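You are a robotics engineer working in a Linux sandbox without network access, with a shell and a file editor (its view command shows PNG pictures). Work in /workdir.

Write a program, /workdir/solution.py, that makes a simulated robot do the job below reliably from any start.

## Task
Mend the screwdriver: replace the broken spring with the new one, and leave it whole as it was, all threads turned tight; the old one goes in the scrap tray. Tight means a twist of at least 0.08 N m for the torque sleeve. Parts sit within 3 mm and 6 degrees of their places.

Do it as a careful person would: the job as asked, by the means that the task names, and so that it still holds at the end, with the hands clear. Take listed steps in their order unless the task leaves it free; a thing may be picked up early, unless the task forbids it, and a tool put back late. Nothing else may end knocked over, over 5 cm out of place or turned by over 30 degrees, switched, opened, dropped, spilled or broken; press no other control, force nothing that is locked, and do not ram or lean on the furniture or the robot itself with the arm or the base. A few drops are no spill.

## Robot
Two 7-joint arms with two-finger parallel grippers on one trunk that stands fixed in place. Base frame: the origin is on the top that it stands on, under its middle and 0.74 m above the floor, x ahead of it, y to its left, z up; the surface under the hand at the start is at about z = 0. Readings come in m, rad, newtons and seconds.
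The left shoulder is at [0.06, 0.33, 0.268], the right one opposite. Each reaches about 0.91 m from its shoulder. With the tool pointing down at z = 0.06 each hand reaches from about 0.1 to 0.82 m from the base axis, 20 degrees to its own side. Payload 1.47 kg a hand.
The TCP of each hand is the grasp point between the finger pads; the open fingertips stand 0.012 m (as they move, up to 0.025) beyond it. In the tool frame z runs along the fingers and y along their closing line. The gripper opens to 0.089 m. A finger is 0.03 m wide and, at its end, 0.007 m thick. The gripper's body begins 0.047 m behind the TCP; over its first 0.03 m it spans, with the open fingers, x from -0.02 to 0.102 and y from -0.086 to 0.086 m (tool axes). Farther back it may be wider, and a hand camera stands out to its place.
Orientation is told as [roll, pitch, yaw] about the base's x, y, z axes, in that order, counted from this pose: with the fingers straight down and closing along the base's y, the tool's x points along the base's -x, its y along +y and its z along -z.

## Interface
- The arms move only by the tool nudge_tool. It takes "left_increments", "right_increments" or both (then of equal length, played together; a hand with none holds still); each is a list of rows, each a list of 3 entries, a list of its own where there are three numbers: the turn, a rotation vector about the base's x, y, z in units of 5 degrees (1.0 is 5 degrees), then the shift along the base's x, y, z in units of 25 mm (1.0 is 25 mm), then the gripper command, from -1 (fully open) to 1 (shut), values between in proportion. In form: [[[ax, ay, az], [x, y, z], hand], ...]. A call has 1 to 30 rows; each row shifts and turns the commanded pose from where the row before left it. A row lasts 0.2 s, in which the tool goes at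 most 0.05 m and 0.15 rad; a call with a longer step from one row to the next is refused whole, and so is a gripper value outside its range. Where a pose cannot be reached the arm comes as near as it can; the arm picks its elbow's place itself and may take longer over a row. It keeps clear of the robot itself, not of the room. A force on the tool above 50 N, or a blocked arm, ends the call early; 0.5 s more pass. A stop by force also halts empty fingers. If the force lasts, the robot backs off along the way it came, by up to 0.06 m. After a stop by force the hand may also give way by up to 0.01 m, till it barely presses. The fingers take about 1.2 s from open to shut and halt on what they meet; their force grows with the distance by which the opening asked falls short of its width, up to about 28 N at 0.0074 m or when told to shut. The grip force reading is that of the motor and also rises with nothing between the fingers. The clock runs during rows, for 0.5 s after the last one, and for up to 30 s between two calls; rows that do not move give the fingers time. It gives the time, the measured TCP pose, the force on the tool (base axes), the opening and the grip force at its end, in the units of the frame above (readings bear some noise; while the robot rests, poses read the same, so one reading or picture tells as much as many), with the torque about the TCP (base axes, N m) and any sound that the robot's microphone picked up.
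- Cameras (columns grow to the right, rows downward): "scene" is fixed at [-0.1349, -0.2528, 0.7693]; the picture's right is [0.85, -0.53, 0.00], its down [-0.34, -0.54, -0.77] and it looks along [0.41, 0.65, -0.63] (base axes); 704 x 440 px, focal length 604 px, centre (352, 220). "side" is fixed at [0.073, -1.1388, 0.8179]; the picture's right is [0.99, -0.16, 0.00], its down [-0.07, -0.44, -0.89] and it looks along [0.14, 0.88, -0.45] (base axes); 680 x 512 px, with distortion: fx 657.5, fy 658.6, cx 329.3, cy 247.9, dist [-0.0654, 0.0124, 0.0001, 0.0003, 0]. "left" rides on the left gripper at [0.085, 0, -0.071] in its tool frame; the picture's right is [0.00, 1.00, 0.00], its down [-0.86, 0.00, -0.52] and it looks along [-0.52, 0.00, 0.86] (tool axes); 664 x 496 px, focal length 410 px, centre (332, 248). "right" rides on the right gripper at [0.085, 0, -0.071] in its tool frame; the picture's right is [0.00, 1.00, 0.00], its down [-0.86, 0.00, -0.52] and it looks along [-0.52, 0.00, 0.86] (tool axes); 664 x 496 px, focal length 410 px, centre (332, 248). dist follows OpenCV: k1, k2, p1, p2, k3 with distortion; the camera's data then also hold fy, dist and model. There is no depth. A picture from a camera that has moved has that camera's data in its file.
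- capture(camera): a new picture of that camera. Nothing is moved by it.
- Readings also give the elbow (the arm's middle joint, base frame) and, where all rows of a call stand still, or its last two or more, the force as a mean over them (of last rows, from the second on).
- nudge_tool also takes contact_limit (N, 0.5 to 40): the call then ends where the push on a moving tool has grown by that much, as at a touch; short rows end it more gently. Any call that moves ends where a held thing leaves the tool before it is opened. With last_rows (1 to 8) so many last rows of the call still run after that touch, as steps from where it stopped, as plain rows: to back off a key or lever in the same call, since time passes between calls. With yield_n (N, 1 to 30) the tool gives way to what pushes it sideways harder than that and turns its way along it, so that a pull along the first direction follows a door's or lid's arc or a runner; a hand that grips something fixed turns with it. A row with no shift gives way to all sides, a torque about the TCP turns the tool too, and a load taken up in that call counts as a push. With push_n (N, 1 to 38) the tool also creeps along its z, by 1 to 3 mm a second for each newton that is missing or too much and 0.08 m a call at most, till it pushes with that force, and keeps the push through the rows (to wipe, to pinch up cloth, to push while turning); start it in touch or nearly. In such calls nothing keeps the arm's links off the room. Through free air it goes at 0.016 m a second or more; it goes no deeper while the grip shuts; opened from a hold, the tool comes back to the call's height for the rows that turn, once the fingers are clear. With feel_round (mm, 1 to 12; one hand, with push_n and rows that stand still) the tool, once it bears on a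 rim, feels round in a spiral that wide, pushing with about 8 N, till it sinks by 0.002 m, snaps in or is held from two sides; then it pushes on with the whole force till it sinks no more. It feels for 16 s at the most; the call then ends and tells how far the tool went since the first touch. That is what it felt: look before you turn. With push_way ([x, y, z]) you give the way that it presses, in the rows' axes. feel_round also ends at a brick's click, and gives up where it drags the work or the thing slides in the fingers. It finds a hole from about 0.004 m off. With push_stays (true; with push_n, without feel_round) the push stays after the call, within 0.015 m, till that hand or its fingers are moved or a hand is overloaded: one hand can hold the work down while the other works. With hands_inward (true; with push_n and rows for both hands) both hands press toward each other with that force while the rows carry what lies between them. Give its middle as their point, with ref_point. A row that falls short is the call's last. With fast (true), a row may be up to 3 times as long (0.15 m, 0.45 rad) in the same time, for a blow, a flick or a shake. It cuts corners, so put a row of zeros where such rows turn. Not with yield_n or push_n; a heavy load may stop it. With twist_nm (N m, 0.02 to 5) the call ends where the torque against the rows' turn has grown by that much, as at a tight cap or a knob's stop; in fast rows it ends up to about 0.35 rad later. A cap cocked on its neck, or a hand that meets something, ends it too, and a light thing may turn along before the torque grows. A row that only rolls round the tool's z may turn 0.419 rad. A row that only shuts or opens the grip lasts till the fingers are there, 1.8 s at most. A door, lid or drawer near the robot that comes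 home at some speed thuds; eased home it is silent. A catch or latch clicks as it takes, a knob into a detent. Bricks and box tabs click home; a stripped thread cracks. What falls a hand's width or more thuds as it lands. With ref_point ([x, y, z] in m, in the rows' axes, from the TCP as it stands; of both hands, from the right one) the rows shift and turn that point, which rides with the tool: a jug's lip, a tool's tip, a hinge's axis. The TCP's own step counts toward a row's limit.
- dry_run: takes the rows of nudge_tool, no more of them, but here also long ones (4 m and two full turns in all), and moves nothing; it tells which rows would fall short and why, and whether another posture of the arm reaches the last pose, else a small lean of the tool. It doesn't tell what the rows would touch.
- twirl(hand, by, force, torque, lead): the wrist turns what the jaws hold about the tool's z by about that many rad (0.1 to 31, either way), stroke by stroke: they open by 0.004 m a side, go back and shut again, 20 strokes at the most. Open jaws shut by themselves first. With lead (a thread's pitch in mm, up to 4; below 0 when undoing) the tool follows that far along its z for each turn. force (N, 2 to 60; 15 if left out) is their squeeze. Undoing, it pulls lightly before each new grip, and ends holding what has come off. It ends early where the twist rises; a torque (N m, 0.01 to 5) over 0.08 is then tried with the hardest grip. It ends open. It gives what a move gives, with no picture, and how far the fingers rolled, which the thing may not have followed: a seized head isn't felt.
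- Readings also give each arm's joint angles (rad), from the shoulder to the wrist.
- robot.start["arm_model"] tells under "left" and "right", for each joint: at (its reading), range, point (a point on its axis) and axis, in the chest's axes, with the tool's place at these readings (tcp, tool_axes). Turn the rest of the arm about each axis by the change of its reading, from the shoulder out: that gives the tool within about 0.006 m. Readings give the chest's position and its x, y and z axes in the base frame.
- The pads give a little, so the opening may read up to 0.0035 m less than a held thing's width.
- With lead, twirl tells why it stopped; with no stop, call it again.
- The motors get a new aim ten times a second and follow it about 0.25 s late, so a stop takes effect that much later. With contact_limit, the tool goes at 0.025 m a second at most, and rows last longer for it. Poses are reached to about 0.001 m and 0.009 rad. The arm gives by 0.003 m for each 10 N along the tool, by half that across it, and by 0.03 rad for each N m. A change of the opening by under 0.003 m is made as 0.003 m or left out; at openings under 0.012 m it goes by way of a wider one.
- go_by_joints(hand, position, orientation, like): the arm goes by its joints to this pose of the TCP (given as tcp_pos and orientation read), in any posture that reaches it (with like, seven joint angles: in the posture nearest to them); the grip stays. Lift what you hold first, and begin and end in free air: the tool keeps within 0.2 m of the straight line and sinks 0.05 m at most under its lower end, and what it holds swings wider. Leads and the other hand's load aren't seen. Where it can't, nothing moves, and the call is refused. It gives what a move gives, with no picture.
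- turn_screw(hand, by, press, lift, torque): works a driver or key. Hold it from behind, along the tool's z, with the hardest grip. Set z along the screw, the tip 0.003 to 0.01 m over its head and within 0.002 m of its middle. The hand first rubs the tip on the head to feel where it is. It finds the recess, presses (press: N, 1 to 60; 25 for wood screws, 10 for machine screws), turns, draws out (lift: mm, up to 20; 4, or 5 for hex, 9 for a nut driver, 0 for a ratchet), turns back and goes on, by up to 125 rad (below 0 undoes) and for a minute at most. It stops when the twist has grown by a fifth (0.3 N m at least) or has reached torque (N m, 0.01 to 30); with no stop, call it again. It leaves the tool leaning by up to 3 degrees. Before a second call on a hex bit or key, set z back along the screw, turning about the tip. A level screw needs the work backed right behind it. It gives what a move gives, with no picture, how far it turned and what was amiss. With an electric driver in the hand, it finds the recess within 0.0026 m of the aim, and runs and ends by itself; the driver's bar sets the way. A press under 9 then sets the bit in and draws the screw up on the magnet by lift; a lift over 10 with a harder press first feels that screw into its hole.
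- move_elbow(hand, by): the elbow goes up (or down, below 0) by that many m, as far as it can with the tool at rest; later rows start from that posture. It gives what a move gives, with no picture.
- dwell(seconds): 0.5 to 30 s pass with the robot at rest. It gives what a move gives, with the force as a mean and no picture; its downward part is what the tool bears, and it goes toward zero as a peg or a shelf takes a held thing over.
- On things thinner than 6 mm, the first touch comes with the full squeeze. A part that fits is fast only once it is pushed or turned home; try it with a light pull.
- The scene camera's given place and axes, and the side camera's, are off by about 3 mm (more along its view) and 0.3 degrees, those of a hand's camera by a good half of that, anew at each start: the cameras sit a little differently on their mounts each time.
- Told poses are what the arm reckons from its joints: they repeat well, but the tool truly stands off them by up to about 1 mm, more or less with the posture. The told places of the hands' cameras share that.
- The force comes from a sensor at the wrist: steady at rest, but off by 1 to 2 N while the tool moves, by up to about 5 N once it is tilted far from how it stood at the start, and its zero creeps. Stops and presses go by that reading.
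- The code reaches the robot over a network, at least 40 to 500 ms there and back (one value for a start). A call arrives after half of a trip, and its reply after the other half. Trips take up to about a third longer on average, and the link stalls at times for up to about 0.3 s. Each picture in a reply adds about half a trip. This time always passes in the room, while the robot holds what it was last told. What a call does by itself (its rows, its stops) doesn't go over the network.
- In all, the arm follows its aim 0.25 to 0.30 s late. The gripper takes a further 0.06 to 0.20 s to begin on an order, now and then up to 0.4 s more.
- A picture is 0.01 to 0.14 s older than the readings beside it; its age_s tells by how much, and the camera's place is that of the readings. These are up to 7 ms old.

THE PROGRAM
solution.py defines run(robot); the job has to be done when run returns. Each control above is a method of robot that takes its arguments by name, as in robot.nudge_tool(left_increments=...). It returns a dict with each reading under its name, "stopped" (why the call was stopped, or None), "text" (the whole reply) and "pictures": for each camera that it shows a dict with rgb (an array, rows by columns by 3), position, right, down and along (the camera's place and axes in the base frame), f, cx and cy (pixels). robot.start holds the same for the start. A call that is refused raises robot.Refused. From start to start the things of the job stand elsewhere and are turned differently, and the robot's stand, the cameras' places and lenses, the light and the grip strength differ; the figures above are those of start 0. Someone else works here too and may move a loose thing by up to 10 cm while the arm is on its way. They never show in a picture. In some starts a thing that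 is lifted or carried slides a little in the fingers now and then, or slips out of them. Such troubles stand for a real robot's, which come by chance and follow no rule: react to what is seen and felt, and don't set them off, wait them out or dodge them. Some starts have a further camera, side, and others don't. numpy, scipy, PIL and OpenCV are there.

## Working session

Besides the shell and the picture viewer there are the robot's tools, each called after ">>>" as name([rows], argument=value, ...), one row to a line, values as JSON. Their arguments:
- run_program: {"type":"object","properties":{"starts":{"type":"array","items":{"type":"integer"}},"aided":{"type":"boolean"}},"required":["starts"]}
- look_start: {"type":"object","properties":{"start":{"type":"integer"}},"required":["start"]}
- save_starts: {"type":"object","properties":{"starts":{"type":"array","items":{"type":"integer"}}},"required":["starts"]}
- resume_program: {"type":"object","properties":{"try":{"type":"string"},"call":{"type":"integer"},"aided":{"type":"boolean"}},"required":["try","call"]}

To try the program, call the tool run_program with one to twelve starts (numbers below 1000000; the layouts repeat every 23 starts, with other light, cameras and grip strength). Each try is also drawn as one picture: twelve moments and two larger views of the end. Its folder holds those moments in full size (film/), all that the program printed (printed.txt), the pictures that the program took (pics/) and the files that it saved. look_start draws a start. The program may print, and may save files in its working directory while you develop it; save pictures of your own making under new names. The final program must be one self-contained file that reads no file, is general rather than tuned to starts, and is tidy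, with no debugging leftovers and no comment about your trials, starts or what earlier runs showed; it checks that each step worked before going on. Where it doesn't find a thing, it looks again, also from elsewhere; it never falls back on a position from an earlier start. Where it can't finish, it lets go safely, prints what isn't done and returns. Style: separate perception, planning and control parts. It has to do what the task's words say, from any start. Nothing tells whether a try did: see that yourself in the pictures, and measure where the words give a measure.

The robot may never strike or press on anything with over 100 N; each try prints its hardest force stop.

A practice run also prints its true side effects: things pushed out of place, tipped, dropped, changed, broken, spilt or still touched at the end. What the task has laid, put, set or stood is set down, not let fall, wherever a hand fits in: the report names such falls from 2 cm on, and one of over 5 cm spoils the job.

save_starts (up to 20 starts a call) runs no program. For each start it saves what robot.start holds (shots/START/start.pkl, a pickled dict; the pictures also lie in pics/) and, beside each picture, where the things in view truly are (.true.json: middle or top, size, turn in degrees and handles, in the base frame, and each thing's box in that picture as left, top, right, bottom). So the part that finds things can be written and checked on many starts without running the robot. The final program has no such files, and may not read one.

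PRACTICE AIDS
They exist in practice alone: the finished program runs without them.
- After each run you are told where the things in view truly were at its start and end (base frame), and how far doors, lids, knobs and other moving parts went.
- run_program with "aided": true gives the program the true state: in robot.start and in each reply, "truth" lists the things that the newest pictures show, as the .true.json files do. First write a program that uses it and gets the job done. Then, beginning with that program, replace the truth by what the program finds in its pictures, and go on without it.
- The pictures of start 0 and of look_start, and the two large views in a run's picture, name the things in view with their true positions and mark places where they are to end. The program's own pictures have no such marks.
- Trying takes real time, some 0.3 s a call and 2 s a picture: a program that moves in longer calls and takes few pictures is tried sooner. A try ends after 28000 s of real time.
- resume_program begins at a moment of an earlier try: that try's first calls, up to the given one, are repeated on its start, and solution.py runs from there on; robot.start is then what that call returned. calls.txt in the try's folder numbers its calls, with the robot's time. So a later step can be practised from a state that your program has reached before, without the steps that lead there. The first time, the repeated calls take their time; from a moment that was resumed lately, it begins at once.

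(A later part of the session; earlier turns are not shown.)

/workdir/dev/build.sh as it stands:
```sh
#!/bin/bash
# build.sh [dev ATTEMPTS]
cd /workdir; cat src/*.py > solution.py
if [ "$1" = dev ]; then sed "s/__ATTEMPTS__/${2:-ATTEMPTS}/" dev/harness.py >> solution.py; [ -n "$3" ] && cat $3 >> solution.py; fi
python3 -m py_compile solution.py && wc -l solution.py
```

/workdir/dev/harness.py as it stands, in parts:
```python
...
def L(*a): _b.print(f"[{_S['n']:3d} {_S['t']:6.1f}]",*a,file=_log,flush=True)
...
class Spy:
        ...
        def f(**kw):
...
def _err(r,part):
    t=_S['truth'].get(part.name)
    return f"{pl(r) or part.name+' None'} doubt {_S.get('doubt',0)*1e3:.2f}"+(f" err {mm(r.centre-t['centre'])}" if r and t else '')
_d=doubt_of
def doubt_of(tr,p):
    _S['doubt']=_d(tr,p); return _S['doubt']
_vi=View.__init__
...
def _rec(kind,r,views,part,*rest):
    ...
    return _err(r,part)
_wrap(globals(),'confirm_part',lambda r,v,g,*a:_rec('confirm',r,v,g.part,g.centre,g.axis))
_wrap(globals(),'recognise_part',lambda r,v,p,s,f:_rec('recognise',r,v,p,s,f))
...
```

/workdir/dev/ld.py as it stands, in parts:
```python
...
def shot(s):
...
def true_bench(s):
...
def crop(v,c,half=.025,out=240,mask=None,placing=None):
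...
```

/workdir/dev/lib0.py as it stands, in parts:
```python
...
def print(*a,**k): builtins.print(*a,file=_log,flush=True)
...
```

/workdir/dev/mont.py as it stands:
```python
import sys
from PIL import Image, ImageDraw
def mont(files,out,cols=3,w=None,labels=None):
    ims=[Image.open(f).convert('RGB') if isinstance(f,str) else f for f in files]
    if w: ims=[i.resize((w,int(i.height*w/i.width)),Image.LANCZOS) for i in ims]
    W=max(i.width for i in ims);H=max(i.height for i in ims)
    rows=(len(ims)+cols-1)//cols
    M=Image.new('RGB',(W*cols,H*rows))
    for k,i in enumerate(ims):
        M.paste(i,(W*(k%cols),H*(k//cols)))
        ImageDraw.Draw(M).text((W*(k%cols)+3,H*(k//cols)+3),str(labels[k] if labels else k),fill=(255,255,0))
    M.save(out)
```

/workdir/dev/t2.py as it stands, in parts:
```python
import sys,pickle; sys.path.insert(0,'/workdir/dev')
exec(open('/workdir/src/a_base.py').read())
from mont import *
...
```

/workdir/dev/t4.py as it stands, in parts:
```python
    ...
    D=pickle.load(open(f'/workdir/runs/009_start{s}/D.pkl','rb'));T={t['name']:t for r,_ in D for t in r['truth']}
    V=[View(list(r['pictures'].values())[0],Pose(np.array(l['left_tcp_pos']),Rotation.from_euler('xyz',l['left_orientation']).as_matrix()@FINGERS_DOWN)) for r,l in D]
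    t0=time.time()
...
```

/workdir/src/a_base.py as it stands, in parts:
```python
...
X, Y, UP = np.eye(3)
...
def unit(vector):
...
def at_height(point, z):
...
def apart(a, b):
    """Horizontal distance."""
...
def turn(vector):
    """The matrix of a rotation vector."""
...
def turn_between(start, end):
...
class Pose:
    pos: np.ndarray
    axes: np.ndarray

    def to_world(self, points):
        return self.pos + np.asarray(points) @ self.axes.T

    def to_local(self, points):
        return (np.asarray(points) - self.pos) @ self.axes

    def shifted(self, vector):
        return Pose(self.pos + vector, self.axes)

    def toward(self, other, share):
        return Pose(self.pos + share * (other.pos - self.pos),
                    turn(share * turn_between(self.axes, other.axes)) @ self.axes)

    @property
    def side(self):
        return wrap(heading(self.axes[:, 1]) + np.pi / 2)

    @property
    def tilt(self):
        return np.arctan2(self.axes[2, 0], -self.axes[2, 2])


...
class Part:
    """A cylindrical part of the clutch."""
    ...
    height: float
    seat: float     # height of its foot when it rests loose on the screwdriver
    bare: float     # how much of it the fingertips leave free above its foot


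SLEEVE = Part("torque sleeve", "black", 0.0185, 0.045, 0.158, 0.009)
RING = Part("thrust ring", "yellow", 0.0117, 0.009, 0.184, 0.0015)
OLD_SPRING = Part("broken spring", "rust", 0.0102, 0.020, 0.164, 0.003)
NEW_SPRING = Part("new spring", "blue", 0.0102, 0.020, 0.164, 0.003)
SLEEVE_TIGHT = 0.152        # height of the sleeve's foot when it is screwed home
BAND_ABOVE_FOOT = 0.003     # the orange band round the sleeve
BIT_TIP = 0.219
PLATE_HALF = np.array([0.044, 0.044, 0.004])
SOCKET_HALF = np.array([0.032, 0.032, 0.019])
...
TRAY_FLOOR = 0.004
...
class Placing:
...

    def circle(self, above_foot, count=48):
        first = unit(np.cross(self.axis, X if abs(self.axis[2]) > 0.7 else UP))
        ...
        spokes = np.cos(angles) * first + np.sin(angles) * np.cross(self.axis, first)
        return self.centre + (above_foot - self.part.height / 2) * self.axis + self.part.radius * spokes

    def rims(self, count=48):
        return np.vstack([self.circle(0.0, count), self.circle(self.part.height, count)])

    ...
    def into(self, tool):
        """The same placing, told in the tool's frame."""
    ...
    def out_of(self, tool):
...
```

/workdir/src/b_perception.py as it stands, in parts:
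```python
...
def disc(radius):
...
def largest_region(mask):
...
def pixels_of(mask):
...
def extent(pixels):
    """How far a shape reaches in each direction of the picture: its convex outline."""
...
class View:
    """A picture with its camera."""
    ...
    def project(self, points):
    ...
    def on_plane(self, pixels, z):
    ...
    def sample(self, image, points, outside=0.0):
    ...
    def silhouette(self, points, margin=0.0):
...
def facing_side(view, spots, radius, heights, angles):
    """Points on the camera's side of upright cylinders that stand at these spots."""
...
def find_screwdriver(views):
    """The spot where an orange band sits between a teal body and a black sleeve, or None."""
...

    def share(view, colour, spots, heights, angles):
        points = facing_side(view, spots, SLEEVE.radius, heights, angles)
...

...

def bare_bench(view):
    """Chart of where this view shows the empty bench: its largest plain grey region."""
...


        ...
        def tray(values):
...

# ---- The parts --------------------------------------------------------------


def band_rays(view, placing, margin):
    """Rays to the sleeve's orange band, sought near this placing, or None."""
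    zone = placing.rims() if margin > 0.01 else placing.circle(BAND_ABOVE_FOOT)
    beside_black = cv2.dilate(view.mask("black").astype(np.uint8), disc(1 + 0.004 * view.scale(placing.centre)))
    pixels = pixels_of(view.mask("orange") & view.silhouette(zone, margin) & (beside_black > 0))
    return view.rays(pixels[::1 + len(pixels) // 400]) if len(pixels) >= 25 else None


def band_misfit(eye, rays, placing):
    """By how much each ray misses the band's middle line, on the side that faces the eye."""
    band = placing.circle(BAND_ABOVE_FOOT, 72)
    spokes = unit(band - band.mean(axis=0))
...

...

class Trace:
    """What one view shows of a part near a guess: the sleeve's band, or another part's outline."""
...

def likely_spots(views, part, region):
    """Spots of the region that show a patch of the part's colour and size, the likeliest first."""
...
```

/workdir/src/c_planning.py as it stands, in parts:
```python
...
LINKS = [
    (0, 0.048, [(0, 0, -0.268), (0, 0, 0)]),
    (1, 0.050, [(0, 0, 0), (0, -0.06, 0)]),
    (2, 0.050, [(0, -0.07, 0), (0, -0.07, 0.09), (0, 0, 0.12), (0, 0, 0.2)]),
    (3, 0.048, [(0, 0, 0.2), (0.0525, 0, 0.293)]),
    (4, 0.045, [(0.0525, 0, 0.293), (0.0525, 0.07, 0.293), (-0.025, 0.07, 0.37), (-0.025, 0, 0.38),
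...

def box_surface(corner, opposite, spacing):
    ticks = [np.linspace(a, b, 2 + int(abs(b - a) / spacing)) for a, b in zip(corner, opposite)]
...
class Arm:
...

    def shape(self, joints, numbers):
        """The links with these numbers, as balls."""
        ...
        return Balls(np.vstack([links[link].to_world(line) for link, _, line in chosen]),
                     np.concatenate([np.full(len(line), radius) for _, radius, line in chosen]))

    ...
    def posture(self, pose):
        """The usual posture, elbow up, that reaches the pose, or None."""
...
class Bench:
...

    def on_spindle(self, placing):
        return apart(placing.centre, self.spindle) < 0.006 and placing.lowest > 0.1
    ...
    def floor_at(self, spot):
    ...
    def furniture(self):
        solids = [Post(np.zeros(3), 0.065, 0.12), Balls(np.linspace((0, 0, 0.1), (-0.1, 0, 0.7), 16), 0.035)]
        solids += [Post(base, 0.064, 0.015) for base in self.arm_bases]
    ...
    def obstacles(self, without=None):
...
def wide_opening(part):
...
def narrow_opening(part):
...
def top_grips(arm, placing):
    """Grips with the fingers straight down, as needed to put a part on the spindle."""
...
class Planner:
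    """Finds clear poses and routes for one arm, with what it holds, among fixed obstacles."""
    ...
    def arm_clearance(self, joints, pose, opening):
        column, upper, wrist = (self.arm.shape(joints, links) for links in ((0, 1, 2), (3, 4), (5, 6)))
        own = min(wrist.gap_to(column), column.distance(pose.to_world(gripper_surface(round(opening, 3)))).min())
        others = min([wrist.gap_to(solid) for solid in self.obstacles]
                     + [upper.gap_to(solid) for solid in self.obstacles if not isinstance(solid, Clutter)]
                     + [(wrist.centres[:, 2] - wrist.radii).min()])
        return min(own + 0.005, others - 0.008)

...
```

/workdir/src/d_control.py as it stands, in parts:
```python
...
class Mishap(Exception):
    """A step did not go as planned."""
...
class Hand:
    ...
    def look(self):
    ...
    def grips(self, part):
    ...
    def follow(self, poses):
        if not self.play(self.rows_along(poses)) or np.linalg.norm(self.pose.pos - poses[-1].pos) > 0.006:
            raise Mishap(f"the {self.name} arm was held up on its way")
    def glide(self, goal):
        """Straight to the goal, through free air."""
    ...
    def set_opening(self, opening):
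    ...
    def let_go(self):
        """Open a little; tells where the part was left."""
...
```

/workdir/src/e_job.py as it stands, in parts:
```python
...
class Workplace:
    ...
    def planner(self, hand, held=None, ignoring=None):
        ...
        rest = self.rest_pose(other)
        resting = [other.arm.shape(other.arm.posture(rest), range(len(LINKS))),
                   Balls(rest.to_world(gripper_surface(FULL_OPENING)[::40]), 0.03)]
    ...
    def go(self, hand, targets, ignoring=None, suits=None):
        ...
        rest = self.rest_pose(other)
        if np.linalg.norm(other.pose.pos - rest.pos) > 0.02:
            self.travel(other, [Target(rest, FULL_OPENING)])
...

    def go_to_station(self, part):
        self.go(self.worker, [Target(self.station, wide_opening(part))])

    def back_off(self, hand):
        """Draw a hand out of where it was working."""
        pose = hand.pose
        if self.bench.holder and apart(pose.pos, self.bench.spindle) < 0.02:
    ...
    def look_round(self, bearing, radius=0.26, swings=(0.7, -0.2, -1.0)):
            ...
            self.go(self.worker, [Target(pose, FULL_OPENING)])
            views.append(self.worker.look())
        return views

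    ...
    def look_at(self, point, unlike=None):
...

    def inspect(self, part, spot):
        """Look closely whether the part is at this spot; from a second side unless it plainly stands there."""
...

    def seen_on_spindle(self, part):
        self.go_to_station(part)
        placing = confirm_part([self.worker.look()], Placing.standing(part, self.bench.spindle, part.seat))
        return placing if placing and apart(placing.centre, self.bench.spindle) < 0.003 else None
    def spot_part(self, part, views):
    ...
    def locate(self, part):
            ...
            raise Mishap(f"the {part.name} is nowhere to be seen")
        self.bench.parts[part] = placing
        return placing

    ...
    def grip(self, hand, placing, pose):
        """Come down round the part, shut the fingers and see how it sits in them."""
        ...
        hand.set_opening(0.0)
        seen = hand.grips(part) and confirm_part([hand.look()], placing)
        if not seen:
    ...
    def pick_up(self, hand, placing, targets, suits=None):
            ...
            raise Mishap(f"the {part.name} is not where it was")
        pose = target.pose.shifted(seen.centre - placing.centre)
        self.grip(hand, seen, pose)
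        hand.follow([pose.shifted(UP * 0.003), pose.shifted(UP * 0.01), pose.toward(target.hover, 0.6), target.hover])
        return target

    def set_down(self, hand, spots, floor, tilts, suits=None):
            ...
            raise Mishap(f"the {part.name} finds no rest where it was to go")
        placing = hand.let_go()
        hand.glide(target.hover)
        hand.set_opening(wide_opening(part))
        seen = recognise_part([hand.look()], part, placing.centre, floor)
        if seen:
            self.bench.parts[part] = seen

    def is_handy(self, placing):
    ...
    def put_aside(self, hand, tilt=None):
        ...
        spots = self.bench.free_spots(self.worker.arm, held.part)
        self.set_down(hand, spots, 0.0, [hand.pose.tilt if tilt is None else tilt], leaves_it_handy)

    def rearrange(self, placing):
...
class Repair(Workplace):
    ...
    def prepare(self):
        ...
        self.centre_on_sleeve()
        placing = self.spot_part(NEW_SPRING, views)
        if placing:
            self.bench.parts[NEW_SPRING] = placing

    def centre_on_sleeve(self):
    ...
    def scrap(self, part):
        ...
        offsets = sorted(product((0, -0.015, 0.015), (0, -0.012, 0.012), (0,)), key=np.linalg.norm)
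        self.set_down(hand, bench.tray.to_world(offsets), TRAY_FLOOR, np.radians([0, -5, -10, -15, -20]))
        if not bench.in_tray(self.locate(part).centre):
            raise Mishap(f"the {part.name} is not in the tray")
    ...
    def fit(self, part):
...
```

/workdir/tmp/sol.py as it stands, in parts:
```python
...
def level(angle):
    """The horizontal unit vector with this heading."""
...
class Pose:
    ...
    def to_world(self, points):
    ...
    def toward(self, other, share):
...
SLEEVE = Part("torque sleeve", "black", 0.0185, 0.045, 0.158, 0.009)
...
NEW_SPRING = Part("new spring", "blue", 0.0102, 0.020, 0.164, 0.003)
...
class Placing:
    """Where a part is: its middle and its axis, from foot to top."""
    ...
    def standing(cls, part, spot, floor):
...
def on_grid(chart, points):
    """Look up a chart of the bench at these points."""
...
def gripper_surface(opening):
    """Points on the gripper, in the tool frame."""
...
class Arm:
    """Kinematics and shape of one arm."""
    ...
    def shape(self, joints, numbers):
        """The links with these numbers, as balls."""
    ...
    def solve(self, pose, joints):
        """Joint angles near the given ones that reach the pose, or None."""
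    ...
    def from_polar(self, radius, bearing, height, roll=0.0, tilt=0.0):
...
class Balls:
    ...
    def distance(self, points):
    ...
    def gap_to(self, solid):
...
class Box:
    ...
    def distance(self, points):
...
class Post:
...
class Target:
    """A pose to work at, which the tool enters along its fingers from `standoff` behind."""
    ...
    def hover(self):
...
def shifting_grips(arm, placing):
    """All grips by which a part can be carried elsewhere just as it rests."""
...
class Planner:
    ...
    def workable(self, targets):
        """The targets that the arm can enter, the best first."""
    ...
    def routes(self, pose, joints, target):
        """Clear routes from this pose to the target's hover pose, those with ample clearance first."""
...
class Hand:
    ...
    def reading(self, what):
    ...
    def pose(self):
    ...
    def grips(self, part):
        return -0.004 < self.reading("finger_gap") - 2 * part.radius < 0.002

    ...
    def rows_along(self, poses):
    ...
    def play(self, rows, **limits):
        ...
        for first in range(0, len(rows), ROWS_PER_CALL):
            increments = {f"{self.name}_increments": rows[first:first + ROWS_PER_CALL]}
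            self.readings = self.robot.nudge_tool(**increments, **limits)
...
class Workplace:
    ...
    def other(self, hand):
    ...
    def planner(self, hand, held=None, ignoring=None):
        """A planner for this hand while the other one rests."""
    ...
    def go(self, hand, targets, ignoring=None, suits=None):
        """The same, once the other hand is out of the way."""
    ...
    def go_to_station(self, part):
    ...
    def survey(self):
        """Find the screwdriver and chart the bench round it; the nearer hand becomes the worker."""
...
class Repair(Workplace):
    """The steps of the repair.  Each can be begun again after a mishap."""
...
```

View /workdir/tmp/a.png

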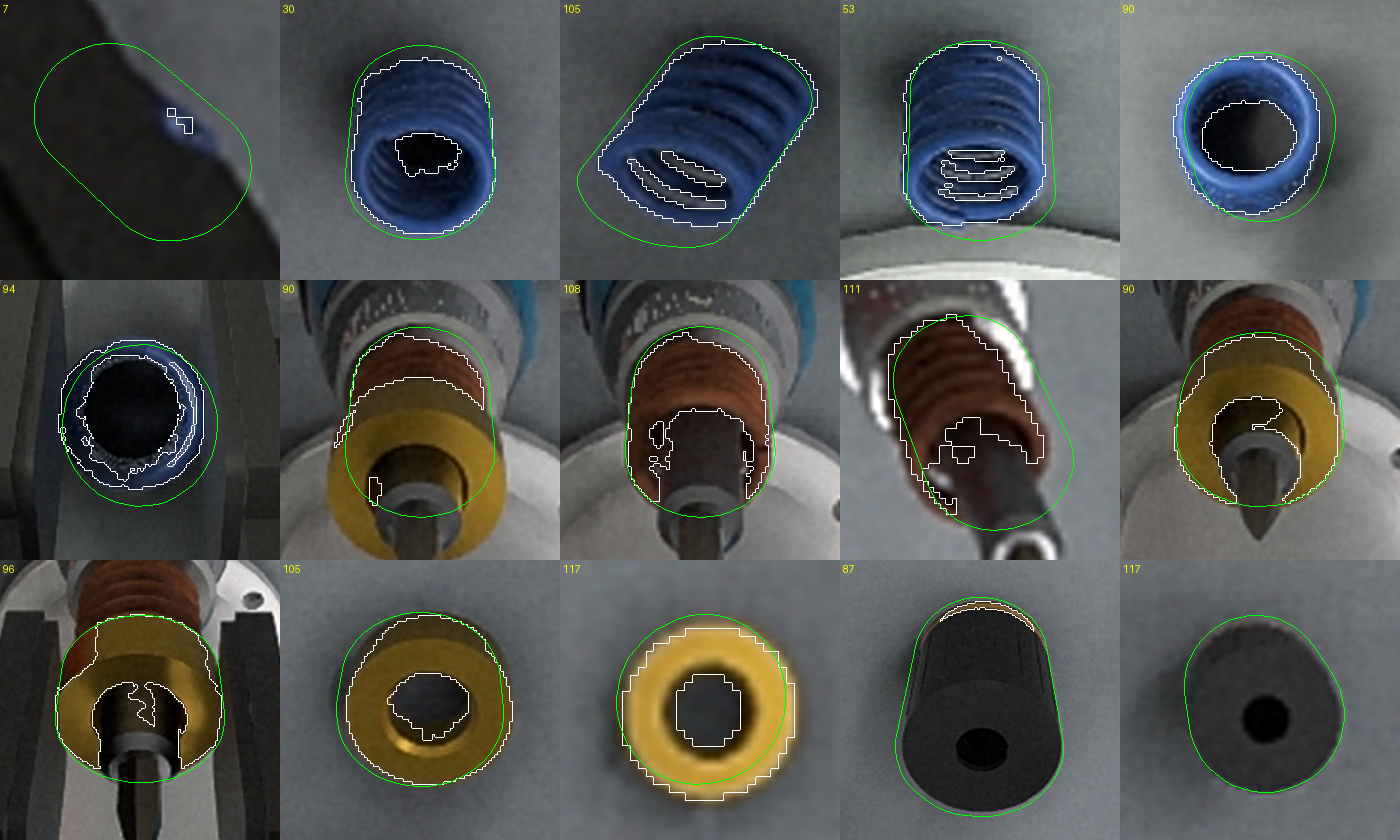

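```bash
cd /workdir && cat > dev/exp2.py <<'E'

def run(robot):
    w=Repair(Spy(robot)); w.survey(); rng=np.random.default_rng(int(robot.start['left_tcp_pos'][2]*1e4)); D=[]
    sh=w.worker.arm.shoulder
    for hand in (w.worker,w.helper):
        if hand is w.worker: w.go_to_station(SLEEVE)
        else: w.go(hand,[Target(hand.arm.from_polar(.42,1.3,.3),.04)])
        n=0
        while n<110:
            spot=sh+rng.uniform(.085,.17)*level(rng.uniform(-2.0,-.6) if rng.random()<.8 or hand is w.helper else rng.uniform(.5,2))
            if rng.random()<.15: spot=rng.uniform(.075,.12)*level(rng.uniform(0,1.7))
            T=shifting_grips(hand.arm,Placing.standing(NEW_SPRING,spot,0)); T=[replace(T[i],cost=rng.random()) for i in rng.choice(len(T),25)]
            P=w.planner(hand); t=next(P.workable(T),None)
            r=t and next(P.routes(hand.pose,hand.joints,t),None)
            if not r: continue
            poses=r[::-(1+len(r)//24)][::-1]+[t.hover.toward(t.pose,s) for s in np.linspace(0,1,7)[1:]]
            txt=robot.dry_run(**{hand.name+'_increments':hand.rows_along(poses)})['text']; n+=1
            D.append((hand.name,hand.joints,w.other(hand).joints,[(p.pos,p.axes) for p in poses],txt,float(hand.reading('finger_gap'))))
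    _pk.dump(D,open('D.pkl','wb'))
E
bash dev/build.sh dev 2 dev/exp2.py
```

```text
1681 solution.py
```

>>> run_program(starts=[4,2], aided=true)

```text
start 4: the program ran to its end; ended at 338 s after 240 calls; force stops 0; side effects: none; picture: runs/011_start4/film.png
truly, at the start (base frame, m): new spring middle [0.272, 0.147, 0.01], turned -5.0 degrees; torque sleeve middle [0.2, 0.31, 0.174], turned -90.0 degrees; scrap tray top [0.18, 0.47, 0.004], turned -90.0 degrees; purple and green fan jig middle [0.349, -0.113, 0.031], turned -90.0 degrees; clutch leaflet middle [0.491, 0.308, 0.133], turned -93.0 degrees; cordless screwdriver middle [0.2, 0.31, 0.114], turned -90.0 degrees
truly, at the end (base frame, m): new spring middle [0.272, 0.147, 0.01], turned -5.0 degrees; torque sleeve middle [0.2, 0.31, 0.174], turned -90.0 degrees; scrap tray top [0.18, 0.47, 0.004], turned -90.0 degrees; cordless screwdriver middle [0.2, 0.31, 0.114], turned -90.0 degrees; wide white plug middle [0.202, -0.109, 0.005], turned -90.0 degrees; white charging lead middle [0.079, -0.132, 0.002]; purple and green fan jig middle [0.349, -0.113, 0.031], turned -90.0 degrees; clutch leaflet middle [0.491, 0.308, 0.133], turned -93.0 degrees

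start 2: the program ran to its end; ended at 331 s after 240 calls; force stops 0; side effects: none; picture: runs/011_start2/film.png
truly, at the start (base frame, m): new spring middle [0.13, 0.249, 0.01], turned -85.0 degrees; torque sleeve middle [0.2, 0.31, 0.174], turned -90.0 degrees; scrap tray top [0.18, 0.47, 0.004], turned -90.0 degrees; clutch leaflet middle [0.442, 0.226, 0.133], turned -80.0 degrees; purple and green fan jig middle [0.349, -0.113, 0.031], turned -90.0 degrees; wide white plug middle [0.202, -0.109, 0.005], turned -90.0 degrees; cordless screwdriver middle [0.2, 0.31, 0.114], turned -90.0 degrees; narrow white plug middle [0.201, -0.157, 0.005], turned -90.0 degrees
truly, at the end (base frame, m): new spring middle [0.13, 0.249, 0.01], turned -85.0 degrees; torque sleeve middle [0.2, 0.31, 0.174], turned -90.0 degrees; scrap tray top [0.18, 0.47, 0.004], turned -90.0 degrees; cordless screwdriver middle [0.2, 0.31, 0.114], turned -90.0 degrees; wide white plug middle [0.202, -0.109, 0.005], turned -90.0 degrees; clutch leaflet middle [0.442, 0.226, 0.133], turned -80.0 degrees; white charging lead middle [0.079, -0.132, 0.002]; narrow white plug middle [0.201, -0.157, 0.005], turned -90.0 degrees; purple and green fan jig middle [0.349, -0.113, 0.031], turned -90.0 degrees; wide red plug middle [0.202, -0.244, 0.005], turned -90.0 degrees
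```

```bash
cd /workdir/dev && cat > t6.py <<'E'
from ld import *
import re,collections
rows=[];why=collections.Counter()
for s in(4,2):
    st,_=shot(s);A={n:Arm(st,n) for n in('left','right')}
    for name,q,qo,poses,txt,gap in pickle.load(open(f'../runs/011_start{s}/D.pkl','rb')):
        m=re.search(r'\(row (\d+): ([^;]*);',txt);f=int(m[1]) if m else 99;w=m[2] if m else 'ok';why[name,w,round(gap,2)]+=1
        a=A[name]
        for i,p in enumerate(poses[:f]):
            p=Pose(*p);q=a.solve(p,q)
            if q is None:break
            col=A['left'].shape(q if name=='left' else qo,(0,1,2))
            g=p.to_world(gripper_surface(round(gap,3)));G=gripper_surface(round(gap,3))
            d=col.distance(g);mast=min(Post(np.zeros(3),.065,.12).distance(g).min(),a.shape(q,(5,6)).gap_to(Post(np.zeros(3),.065,.12)))
            pole=Balls(np.linspace((0, 0, 0.1), (-0.1, 0, 0.7), 16), 0.035)
            rows.append((name,i+1==f,w,[d[G[:,2]>-.025].min(),d[(G[:,2]<=-.025)&(G[:,0]<.04)].min(),d[G[:,0]>=.04].min(),a.shape(q,(6,)).gap_to(col),a.shape(q,(5,)).gap_to(col),a.shape(q,(4,)).gap_to(A['left'].shape(q if name=='left' else qo,(0,1))),mast,min(pole.distance(g).min(),a.shape(q,(3,4,5,6)).gap_to(pole))],q[3]))
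print(why)
pickle.dump(rows,open('../tmp/rows.pkl','wb'))
print('finger body cam l6 l5 l4 mast pole')
for n in('left','right'):
    ok=np.array([r[3] for r in rows if r[0]==n and not r[1]])
    print(n,'ok min',(ok.min(0)*1e3).round(),'p1',(np.percentile(ok,1,axis=0)*1e3).round())
    bad=[r for r in rows if r[0]==n and r[1]]
    for r in bad[::max(1,len(bad)//22)]: print('  ',r[2][-14:],(np.array(r[3])*1e3).round().astype(int),round(r[4],2))
E
python3 t6.py
```

```text
Counter({('left', 'ok', 0.06): 164, ('right', 'ok', 0.04): 130, ('right', 'the arm would meet the other arm', 0.04): 74, ('left', "the arm would meet the robot's body", 0.06): 56, ('right', "the arm would meet the robot's body", 0.04): 16})
finger body cam l6 l5 l4 mast pole
left ok min [  8.  -1.   5.  17. -34.  27.  -2.   4.] p1 [ 25.  14.  16.  32. -15.  41.  15.  17.]
   e robot's body [ 15  28  22  41 -14  50  59  42] 2.93
   e robot's body [18 44  4 48 -7 55 68 55] 2.91
   e robot's body [25 37 25 52 12 68 67 80] 2.86
   e robot's body [ 29  10  56  88  89  94 226  21] 2.9
   e robot's body [ 15  19  37  95  75  89  80 110] 2.98
   e robot's body [ 19  35  21  81  66  77  90 121] 3.03
   e robot's body [ 42  61  10  94  85 102 262  62] 2.93
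   e robot's body [ 26  11  51  30 -29  40  51  67] 2.98
   e robot's body [18 45  4 47 -7 54 74 64] 2.91
   e robot's body [ 54  74   9  82  67  79  99 131] 3.03
   e robot's body [ 17  42  10  85  69  80  79 111] 3.02
   e robot's body [ 24  48  17  92  73  86 102 132] 2.99
   e robot's body [ 25  52  12  91  72  85 104 134] 3.0
   e robot's body [50 17 79 52 37 54 52 84] 3.13
   e robot's body [ 19  47   5  95  96 111 302 107] 2.86
   e robot's body [ 20  30  26  46 -10  54  61  42] 2.91
   e robot's body [ 13  29  18  41  27  45 327 173] 3.05
   e robot's body [ 23  10  49  82  67  78  73 103] 3.03
   e robot's body [ 26  48  22  54   0  60 108  65] 2.89
   e robot's body [ 17  32  33 105  82  99  86 116] 2.94
   e robot's body [ 27  54  15  93  74  87 117 147] 2.99
   e robot's body [ 23  51   9  99  98 114 327 177] 2.85
   e robot's body [57 77 12 80 66 76 51 69] 3.04
   e robot's body [ 22  31  40 107  83  99 116 149] 2.94
   e robot's body [ 23  12  46  59  46  60  76 106] 3.1
   e robot's body [ 16  44  27 111  88 106  69  99] 2.91
   e robot's body [ 15  43  26  66  39  68 333 246] 2.91
   e robot's body [19 42 12 82 67 78 56 75] 3.03
right ok min [11. -2.  2. 11.  0. 97.  0. -0.] p1 [ 24.  10.  17.  19.  17. 145.  13.  16.]
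   e robot's body [ 18  12  32  64  35 154 104  62] 1.86
    the other arm [ 80  27  15  41 139 284 112  38] 2.29
    the other arm [ 83  11  17  -4  70 221 110  83] 2.02
    the other arm [ 38   5  92   5  99 201  76  22] 2.1
    the other arm [113  54   3  49 135 308  85  30] 2.26
    the other arm [ 87   2  54   5  47 212 115  54] 1.99
    the other arm [ 72  81  11  85  93 240 102  57] 2.33
    the other arm [ 70  -6  85  -1  71 231  77  44] 2.07
    the other arm [ 64  77   6  79  95 238 101  54] 2.33
    the other arm [ 72   0  54  12  32 209 101  62] 1.95
    the other arm [ 17  18  99  71 145 354 216  92] 1.97
    the other arm [184  60 128  12  -2 141  42  45] 1.68
    the other arm [ 91   5  79  11 109 263  87  21] 2.09
    the other arm [ 71  -3  86   8  67 230 104 106] 1.99
    the other arm [106  62  10  69 144 346 121  58] 2.16
    the other arm [ 97  13  63  11  66 242  75 106] 1.97
    the other arm [ 75   4 106  25  77 261 127 103] 1.98
    the other arm [ 94  79  13  83 191 304  76  27] 2.47
    the other arm [ 33  31  13  35  53 192 101  84] 2.07
    the other arm [ 56  -3  88  -1  84 207  79  36] 2.09
    the other arm [ 84  48  18  64 146 330 135  55] 2.26
   e robot's body [ 25  28  36  96 159 194  54  37] 2.15
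   e robot's body [ 47  16  49  34   5 132 122  41] 1.65
```

```bash
cd /workdir && python3 - <<'E'
p='src/c_planning.py'; s=open(p).read()
s=s.replace('''        column, upper, wrist = (self.arm.shape(joints, links) for links in ((0, 1, 2), (3, 4), (5, 6)))
        own = min(wrist.gap_to(column), column.distance(pose.to_world(gripper_surface(round(opening, 3)))).min())
''','''        column, upper, wrist = (self.arm.shape(joints, links) for links in ((0, 1, 2), (3, 4), (5, 6)))
        gripper = pose.to_world(gripper_surface(round(opening, 3)))
        own = min(wrist.gap_to(column), column.distance(gripper).min() - SELF_MARGIN)
''').replace("return min(own + 0.005, others - 0.008)","return min(own, others - 0.004)")
s=s.replace('''def box_surface(''','''SELF_MARGIN = 0.018     # the robot does not come nearer to itself than this


def box_surface(''').replace(''']


SELF_MARGIN''',''']

SELF_MARGIN''')
s=s.replace("def shape(self, joints, numbers):","def shape(self, joints, numbers, margin=0.0):").replace("np.full(len(line), radius)","np.full(len(line), radius + margin)")
s=s.replace("[Post(np.zeros(3), 0.065, 0.12), Balls(np.linspace((0, 0, 0.1), (-0.1, 0, 0.7), 16), 0.035)]","[Post(np.zeros(3), 0.08, 0.13), Balls(np.linspace((0, 0, 0.1), (-0.1, 0, 0.7), 16), 0.05)]")
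open(p,'w').write(s)
p='src/e_job.py'; s=open(p).read()
s=s.replace("range(len(LINKS))),","range(len(LINKS)), SELF_MARGIN),")
open(p,'w').write(s)
E
cd dev; cat > t7.py <<'E'
from ld import *
s=int(sys.argv[1])
st,arms,b=true_bench(s);L,R=arms['left'],arms['right']
park={'left':L.from_polar(.36,1.6,.38),'right':R.from_polar(.31,.5,.42)}
qp={n:arms[n].posture(park[n]) for n in arms}
P={n:Planner(arms[n],b.obstacles(NEW_SPRING)+[arms[o].shape(qp[o],range(7),SELF_MARGIN)]) for n,o in(('left','right'),('right','left'))}
F=b.furniture();t0=time.time()
for x in np.arange(.36,-.03,-.03):
    line=''
    for y in np.arange(.56,.04,-.03):
        p=np.array([x,y,.002])
        if min(f.distance(p[None])[0] for f in F)<.02 or not on_grid(b.bare,p): line+='  ';continue
        pl=Placing.standing(NEW_SPRING,p,0)
        line+=' '+('.' if any(P['left'].workable(top_grips(L,pl))) else 'l' if any(P['left'].workable(shifting_grips(L,pl))) else 'r' if any(P['right'].workable(shifting_grips(R,pl))) else 'X')
    print(f'{x:5.2f}',line,flush=True)
print(time.time()-t0)
E
export OMP_NUM_THREADS=1 OPENBLAS_NUM_THREADS=1; python3 t7.py 0 > ../tmp/c0.txt & python3 t7.py 12 > ../tmp/c12.txt; wait; paste ../tmp/c0.txt ../tmp/c12.txt
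```

```text
 0.36  X . . l                       . . .	 0.36  . . . . . . . . . . . . . . . . . .
 0.33  X . . .                 . . . . . .	 0.33  . . . . . . . . . . . . . . . . . .
 0.30  X . . . .       l . . . . . . . . .	 0.30  . . . . . . . . . . . . . . . . . .
 0.27  X . . . . . l l l l l . . . . . . .	 0.27  . . . . . l l l l l . . . . . . . .
 0.24  X           l         l . . . . . .	 0.24          l         l l l . . . . . .
 0.21  X           l         l l . . . . .	 0.21          l         l l l l . . . . .
 0.18  X           l         l l l . . . .	 0.18          l         l l l l l . . . .
 0.15  X           l         l l l l . . .	 0.15          l         l l l l l l . . .
 0.12  .                   X l l l l . . l	 0.12          l l         r l l l l . . l
 0.09  X l l l l X           l l l l . l l	 0.09  . l l l l X           l l l l . l l
 0.06  X l l l l             l l l l l    	 0.06  . l l l l             l l l l l    
 0.03  X l l l l X           l l l l l    	 0.03  . l l l l X           l l l l l    
-0.00  X X l l l X         X l l l X X    	-0.00  . l l l l X         X l l l l X    
-0.03  X X X X X X X X X X X X X X X X    	-0.03  X X X X X X X X X X X X X X X X    
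252.37129831314087	213.43813490867615
```

```bash
cd /workdir && python3 - <<'E'
p='src/a_base.py'; s=open(p).read()
s=s.replace('''    seat: float     # height of its foot when it rests loose on the screwdriver
    bare: float     # how much of it the fingertips leave free above its foot
''','''    rounding: float     # of its edges
    seat: float         # height of its foot when it rests loose on the screwdriver
    bare: float         # how much of it the fingertips leave free above its foot
''')
s=s.replace('0.0185, 0.045, 0.158','0.0182, 0.045, 0.0005, 0.158').replace('0.0117, 0.009, 0.184','0.0117, 0.009, 0.0005, 0.184').replace('0.0102, 0.020, 0.164','0.0102, 0.020, 0.002, 0.164')
s=s.replace('BAND_ABOVE_FOOT = 0.003     # the orange band round the sleeve\n','BAND_ABOVE_FOOT = 0.003     # the orange band round the sleeve\nBAND_RADIUS = 0.0185\n')
s=s.replace('''    def circle(self, above_foot, count=48):''','''    def circle(self, above_foot, radius, count=48):''').replace("+ self.part.radius * spokes","+ radius * spokes")
s=s.replace('''    def rims(self, count=48):
        return np.vstack([self.circle(0.0, count), self.circle(self.part.height, count)])''','''    def rims(self, count=48, inset=0.0):
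        return np.vstack([self.circle(height, self.part.radius - inset, count)
                          for height in (inset, self.part.height - inset)])''')
open(p,'w').write(s)
p='src/b_perception.py'; s=open(p).read()
s=s.replace("placing.circle(BAND_ABOVE_FOOT)","placing.circle(BAND_ABOVE_FOOT, BAND_RADIUS)").replace("placing.circle(BAND_ABOVE_FOOT, 72)","placing.circle(BAND_ABOVE_FOOT, BAND_RADIUS, 72)")
a=s.index("class Trace:");b=s.index("def likely_spots")
s=s[:a]+'''def outline_near(view, guess, margin):
    """The convex outline of a patch of the part's colour that lies wholly near the guess, or None."""
    scale, zone = view.scale(guess.centre), view.silhouette(guess.rims(), margin).astype(np.uint8)
    mask = cv2.morphologyEx(view.mask(guess.part.colour) * zone, cv2.MORPH_OPEN, disc(1))
    patch = largest_region(cv2.dilate(mask, disc(1 + 0.001 * scale))) & (mask > 0)
    if patch.sum() < 0.6 * (guess.part.radius * scale) ** 2 or not cv2.erode(zone, disc(2))[patch].all():
        return None
    return extent(pixels_of(patch)) + 0.3


class Trace:
    """What one view shows of a part near a guess: its outline and, of the sleeve, the band."""

    def __init__(self, view, guess, margin):
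        self.view, self.outline, self.rays = view, outline_near(view, guess, margin), None
        if guess.part is SLEEVE:
            self.rays = band_rays(view, guess, margin)
            if guess.lowest > 0.02 or np.linalg.norm(guess.centre - view.tool.pos) < 0.04:
                self.outline = None     # black on black, before the screwdriver or between the fingers

    def __bool__(self):
        return self.outline is not None or self.rays is not None

    def misses(self, placing):
        """For each thing shown, by how much its points miss this placing."""
        if self.outline is not None:
            rounding = placing.part.rounding
            core = extent(self.view.project(placing.rims(inset=rounding)))
            yield (core - self.outline) / self.view.scale(placing.centre) + rounding
        if self.rays is not None:
            yield 0.5 * band_misfit(self.view.pos, self.rays, placing)


def fit_placing(traces, guess):
    """Shift the guess at its height, and turn it if it lies, till it fits the traces.

    Returns the placing and by how much the traces typically miss it.  Views after the first get a small shift
    of their own, as cameras are never quite where they are told to be.
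    """
    def placing(values, view=0):
        shift = values[1:3] + (values[1 + 2 * view:3 + 2 * view] if view else 0.0)
        swing = values[0] / 20 if guess.lying else 0.0
        return Placing(guess.part, guess.centre + at_height(shift / 1e3, 0.0), turn(UP * swing) @ guess.axis)

    def misses(values):
        return [miss for view, trace in enumerate(traces) for miss in trace.misses(placing(values, view))]

    def residuals(values):
        return np.concatenate([1e3 * miss for miss in misses(values)] + [0.01 * values[:1], 0.3 * values[3:]])

    values = np.zeros(1 + 2 * len(traces))
    for loss in ("soft_l1", "cauchy"):
        values = least_squares(residuals, values, loss=loss, f_scale=0.5, max_nfev=20, xtol=1e-3).x
    values[3:] = values[3:].clip(-4, 4)
    return placing(values), float(np.mean([np.percentile(np.abs(miss), 70) for miss in misses(values)]))


def confirm_part(view, guess, margin=0.009):
    """The part's exact placing if the view shows it about as guessed, else None."""
    trace = Trace(view, guess, margin)
    if not trace:
        return None
    placing, doubt = fit_placing([trace], guess)
    return placing if doubt < GREATEST_DOUBT and apart(placing.centre, guess.centre) < margin else None


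def recognise_part(views, part, spot, floor):
    """The placing of a part that all views show standing, lying or upside down near this spot, or None."""
    guesses = [Placing.standing(part, spot, floor)]
    traces = [Trace(view, guesses[0], 0.03) for view in views]
    if not all(traces) or part is SLEEVE and all(trace.rays is None for trace in traces):
        return None
    if part is SLEEVE:
        guesses.append(replace(guesses[0], axis=-UP))
    for angle in np.arange(0, 2 * np.pi if part is SLEEVE else np.pi, np.pi / 4):
        guesses.append(Placing(part, at_height(spot, floor + part.radius), level(angle)))
    placing, doubt = min((fit_placing(traces, guess) for guess in guesses), key=lambda fit: fit[1])
    return placing if doubt < GREATEST_DOUBT else None


'''+s[b:]
s=s.replace("""# ---- The parts --------------------------------------------------------------

""","""# ---- The parts --------------------------------------------------------------

GREATEST_DOUBT = 0.001

""")
s=s.replace("pixels[::1 + len(pixels) // 400]","pixels[::1 + len(pixels) // 200]")
open(p,'w').write(s)

p='src/e_job.py'; s=open(p).read()
s=s.replace("confirm_part([self.worker.look()],","confirm_part(self.worker.look(),").replace("confirm_part([hand.look()],","confirm_part(hand.look(),")
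a=s.index("    def inspect(");b=s.index("    def seen_on_spindle")
s=s[:a]+'''    def inspect(self, part, spot, first_view=None):
        """Look closely, from two sides, whether and how the part rests at this spot."""
        floor = self.bench.floor_at(spot)
        point = at_height(spot, floor + part.height / 2)
        first_view = first_view or self.look_at(point)
        if recognise_part([first_view], part, spot, floor) is None:
            return None
        return recognise_part([self.look_at(point, first_view.tool.side), first_view], part, spot, floor)

'''+s[b:]
s=s.replace('''        seen = hand.grips(part) and confirm_part(hand.look(), placing)
        if not seen:
            hand.set_opening(wide_opening(part))
            raise Mishap(f"the {part.name} is not in the fingers")
        hand.held = seen.into(hand.pose)
''','''        if not hand.grips(part):
            hand.set_opening(narrow_opening(part))
            raise Mishap(f"the {part.name} is not in the fingers")
        held = (confirm_part(hand.look(), placing) or placing).into(hand.pose)
        hand.held = replace(held, centre=held.centre * (1, 0, 1), axis=unit(held.axis * (1, 0, 1)))
''')
s=s.replace('''        pose = target.pose.shifted(seen.centre - placing.centre)
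        self.grip(hand, seen, pose)
        hand.follow([pose.shifted(UP * 0.003), pose.shifted(UP * 0.01), pose.toward(target.hover, 0.6), target.hover])
''','''        self.grip(hand, seen, target.pose.shifted(seen.centre - placing.centre))
        hand.glide(target.hover)
''')
s=s.replace('''        placing = hand.let_go()
        hand.glide(target.hover)
        hand.set_opening(wide_opening(part))
        seen = recognise_part([hand.look()], part, placing.centre, floor)
        if seen:
            self.bench.parts[part] = seen
''','''        spot = hand.let_go().centre
        hand.glide(target.hover)
        return spot
''')
s=s.replace('''        self.set_down(hand, spots, 0.0, [hand.pose.tilt if tilt is None else tilt], leaves_it_handy)
''','''        spot = self.set_down(hand, spots, 0.0, [hand.pose.tilt if tilt is None else tilt], leaves_it_handy)
        self.bench.note(self.inspect(held.part, spot, hand.look()))
''')
s=s.replace('''        self.set_down(hand, bench.tray.to_world(offsets), TRAY_FLOOR, np.radians([0, -5, -10, -15, -20]))
''','''        spot = self.set_down(hand, bench.tray.to_world(offsets), TRAY_FLOOR, np.radians([0, -5, -10, -15, -20]))
        bench.note(recognise_part([hand.look()], part, spot, TRAY_FLOOR))
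''')
s=s.replace('''        placing = self.spot_part(NEW_SPRING, views)
        if placing:
            self.bench.parts[NEW_SPRING] = placing
''','''        self.bench.note(self.spot_part(NEW_SPRING, views))
''').replace("        self.bench.parts[part] = placing\n","        self.bench.note(placing)\n")
s=s.replace("        self.worker.look()\n","        confirm_part(self.worker.look(), self.worker.held.out_of(self.worker.pose))\n")
s=s.replace('''    def go_to_station(self, part):
        self.go(self.worker, [Target(self.station, wide_opening(part))])
''','''    def go_to_station(self, part):
        if not self.worker.pose.is_near(self.station):
            self.go(self.worker, [Target(self.station, wide_opening(part))])
        elif not self.worker.held and self.worker.asked_opening != wide_opening(part):
            self.worker.set_opening(wide_opening(part))
''').replace("if np.linalg.norm(other.pose.pos - rest.pos) > 0.02:","if not other.pose.is_near(rest):")
open(p,'w').write(s)
p='src/a_base.py'; s=open(p).read()
s=s.replace('''    @property
    def side(self):''','''    def is_near(self, other):
        return (np.linalg.norm(other.pos - self.pos) < 0.005
                and np.linalg.norm(turn_between(self.axes, other.axes)) < 0.05)

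    @property
    def side(self):''')
open(p,'w').write(s)
p='src/d_control.py'; s=open(p).read()
s=s.replace("np.linalg.norm(self.pose.pos - poses[-1].pos) > 0.006","not self.pose.is_near(poses[-1])")
open(p,'w').write(s)
p='src/c_planning.py'; s=open(p).read()
s=s.replace('''    def on_spindle(self, placing):''','''    def note(self, placing):
        if placing:
            self.parts[placing.part] = placing

    def on_spindle(self, placing):''')
open(p,'w').write(s)
p='dev/harness.py'; s=open(p).read()
s=s.replace('''_d=doubt_of
def doubt_of(tr,p):
    _S['doubt']=_d(tr,p); return _S['doubt']''','''_d=fit_placing
def fit_placing(tr,p):
    r=_d(tr,p); _S.setdefault('doubt',[]).append(r[1]); return r''')
s=s.replace('''doubt {_S.get('doubt',0)*1e3:.2f}"''','''doubt {[round(1e3*x,2) for x in d[:1]+sorted(d[1:])[:1]]}"''').replace("    t=_S['truth'].get(part.name)\n","    t=_S['truth'].get(part.name); d=_S.pop('doubt',[])\n")
s=s.replace("_rec('confirm',r,v,","_rec('confirm',r,[v],")
open(p,'w').write(s)
E
cd dev; cat > t8.py <<'E'
from ld import *
ims=[]
for s in range(23):
    st,T=shot(s);o=[]
    for keys in(('scene','left','right'),tuple(st['pictures'])):
        r=find_screwdriver([View(st['pictures'][k]) for k in keys]);o.append(None if r is None else round(1e3*apart(r,T['torque sleeve']['centre'])))
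    print(s,o,end='; ')
    if o[0] is None or o[0]>20:
        v=View(st['pictures']['scene']);v.raw=st['pictures']['scene']['rgb']
        ims+=[crop(v,at_height(T['torque sleeve']['centre'],.13),.1,280,v.mask(c)) for c in('orange','teal','black')]
if ims:mont(ims,'../tmp/a.png',6)
E
python3 t8.py; cd ..; bash dev/build.sh dev 3
```

```text
0 [6, 1]; 1 [8, 4]; 2 [8, 6]; 3 [1, 2]; 4 [16, 1]; 5 [3, 2]; 6 [5, 8]; 7 [None, 2]; 8 [6, 3]; 9 [4, 0]; 10 [14, 4]; 11 [6, 6]; 12 [8, 5]; 13 [831, 4]; 14 [5, 5]; 15 [6, 4]; 16 [8, 4]; 17 [10, 10]; 18 [11, 11]; 19 [3, 3]; 20 [2, 4]; 21 [4, 4]; 22 [4, 4]; 1681 solution.py
```

View /workdir/tmp/a.png

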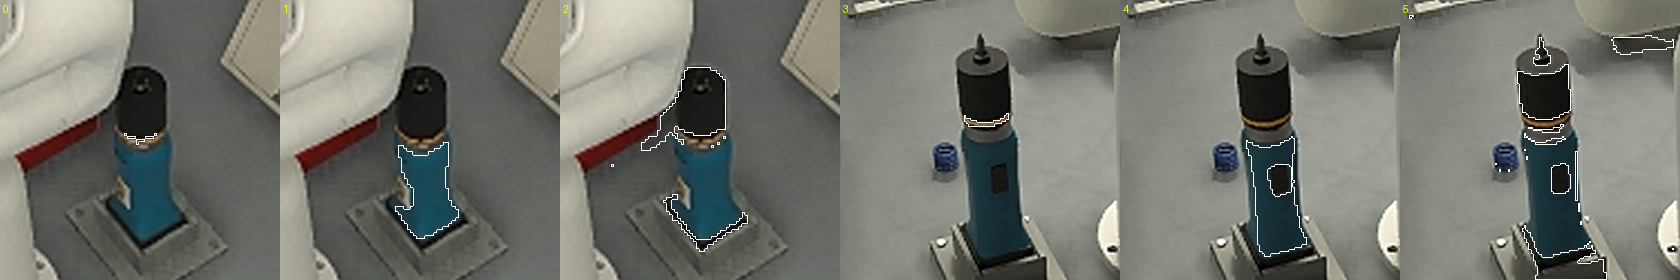

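```bash
cd /workdir && python3 - <<'E'
p='src/b_perception.py'; s=open(p).read()
a=s.index("    def share(view, colour");b=s.index("def bare_bench")
s=s[:a]+'''    def share(view, mask, spots, heights, angles, radius=SLEEVE.radius):
        return view.sample(mask, facing_side(view, spots, radius, heights, angles)).mean(axis=1)

    def likeness(view, spots):
        body = share(view, view.mask("teal"), spots, (0.06, 0.08, 0.1, 0.12, 0.13), (-0.7, 0, 0.7))
        beside_body = share(view, view.mask("teal"), spots, (0.06, 0.08), (-1.5, 1.5), 0.04)
        sleeve = share(view, view.mask("black"), spots, (0.168, 0.178, 0.188), (-0.9, 0, 0.9))
        return (body - 0.8 * beside_body).clip(0) * sleeve

    best, best_score = None, 0.2
    for view in views:
        spots = view.on_plane(pixels_of(view.mask("orange")), band)
        spots = spots[(spots[:, 0] > 0) & (np.linalg.norm(spots, axis=1) < 0.9)] * (1, 1, 0)
        if not len(spots):
            continue
        spots += SLEEVE.radius * unit(spots - at_height(view.pos, 0.0))
        orange = cv2.dilate(view.mask("orange").astype(np.uint8), disc(1))
        scores = likeness(view, spots) * share(view, orange, spots, (band,), np.linspace(-1, 1, 7))
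        scores *= sum(likeness(other, spots) for other in views)
        if scores.max() > best_score:
            best, best_score = spots[scores.argmax()], scores.max()
    return best


'''+s[b:]
open(p,'w').write(s)
E
cd dev; python3 t8.py; cd ..; bash dev/build.sh dev 3
```

```text
0 [5, 1]; 1 [5, 7]; 2 [8, 6]; 3 [3, 2]; 4 [16, 6]; 5 [2, 5]; 6 [5, 7]; 7 [2, 2]; 8 [7, 3]; 9 [2, 1]; 10 [14, 14]; 11 [6, 9]; 12 [8, 7]; 13 [6, 4]; 14 [5, 5]; 15 [7, 8]; 16 [10, 4]; 17 [14, 6]; 18 [11, 12]; 19 [5, 3]; 20 [2, 3]; 21 [4, 4]; 22 [1, 4]; 1683 solution.py
```

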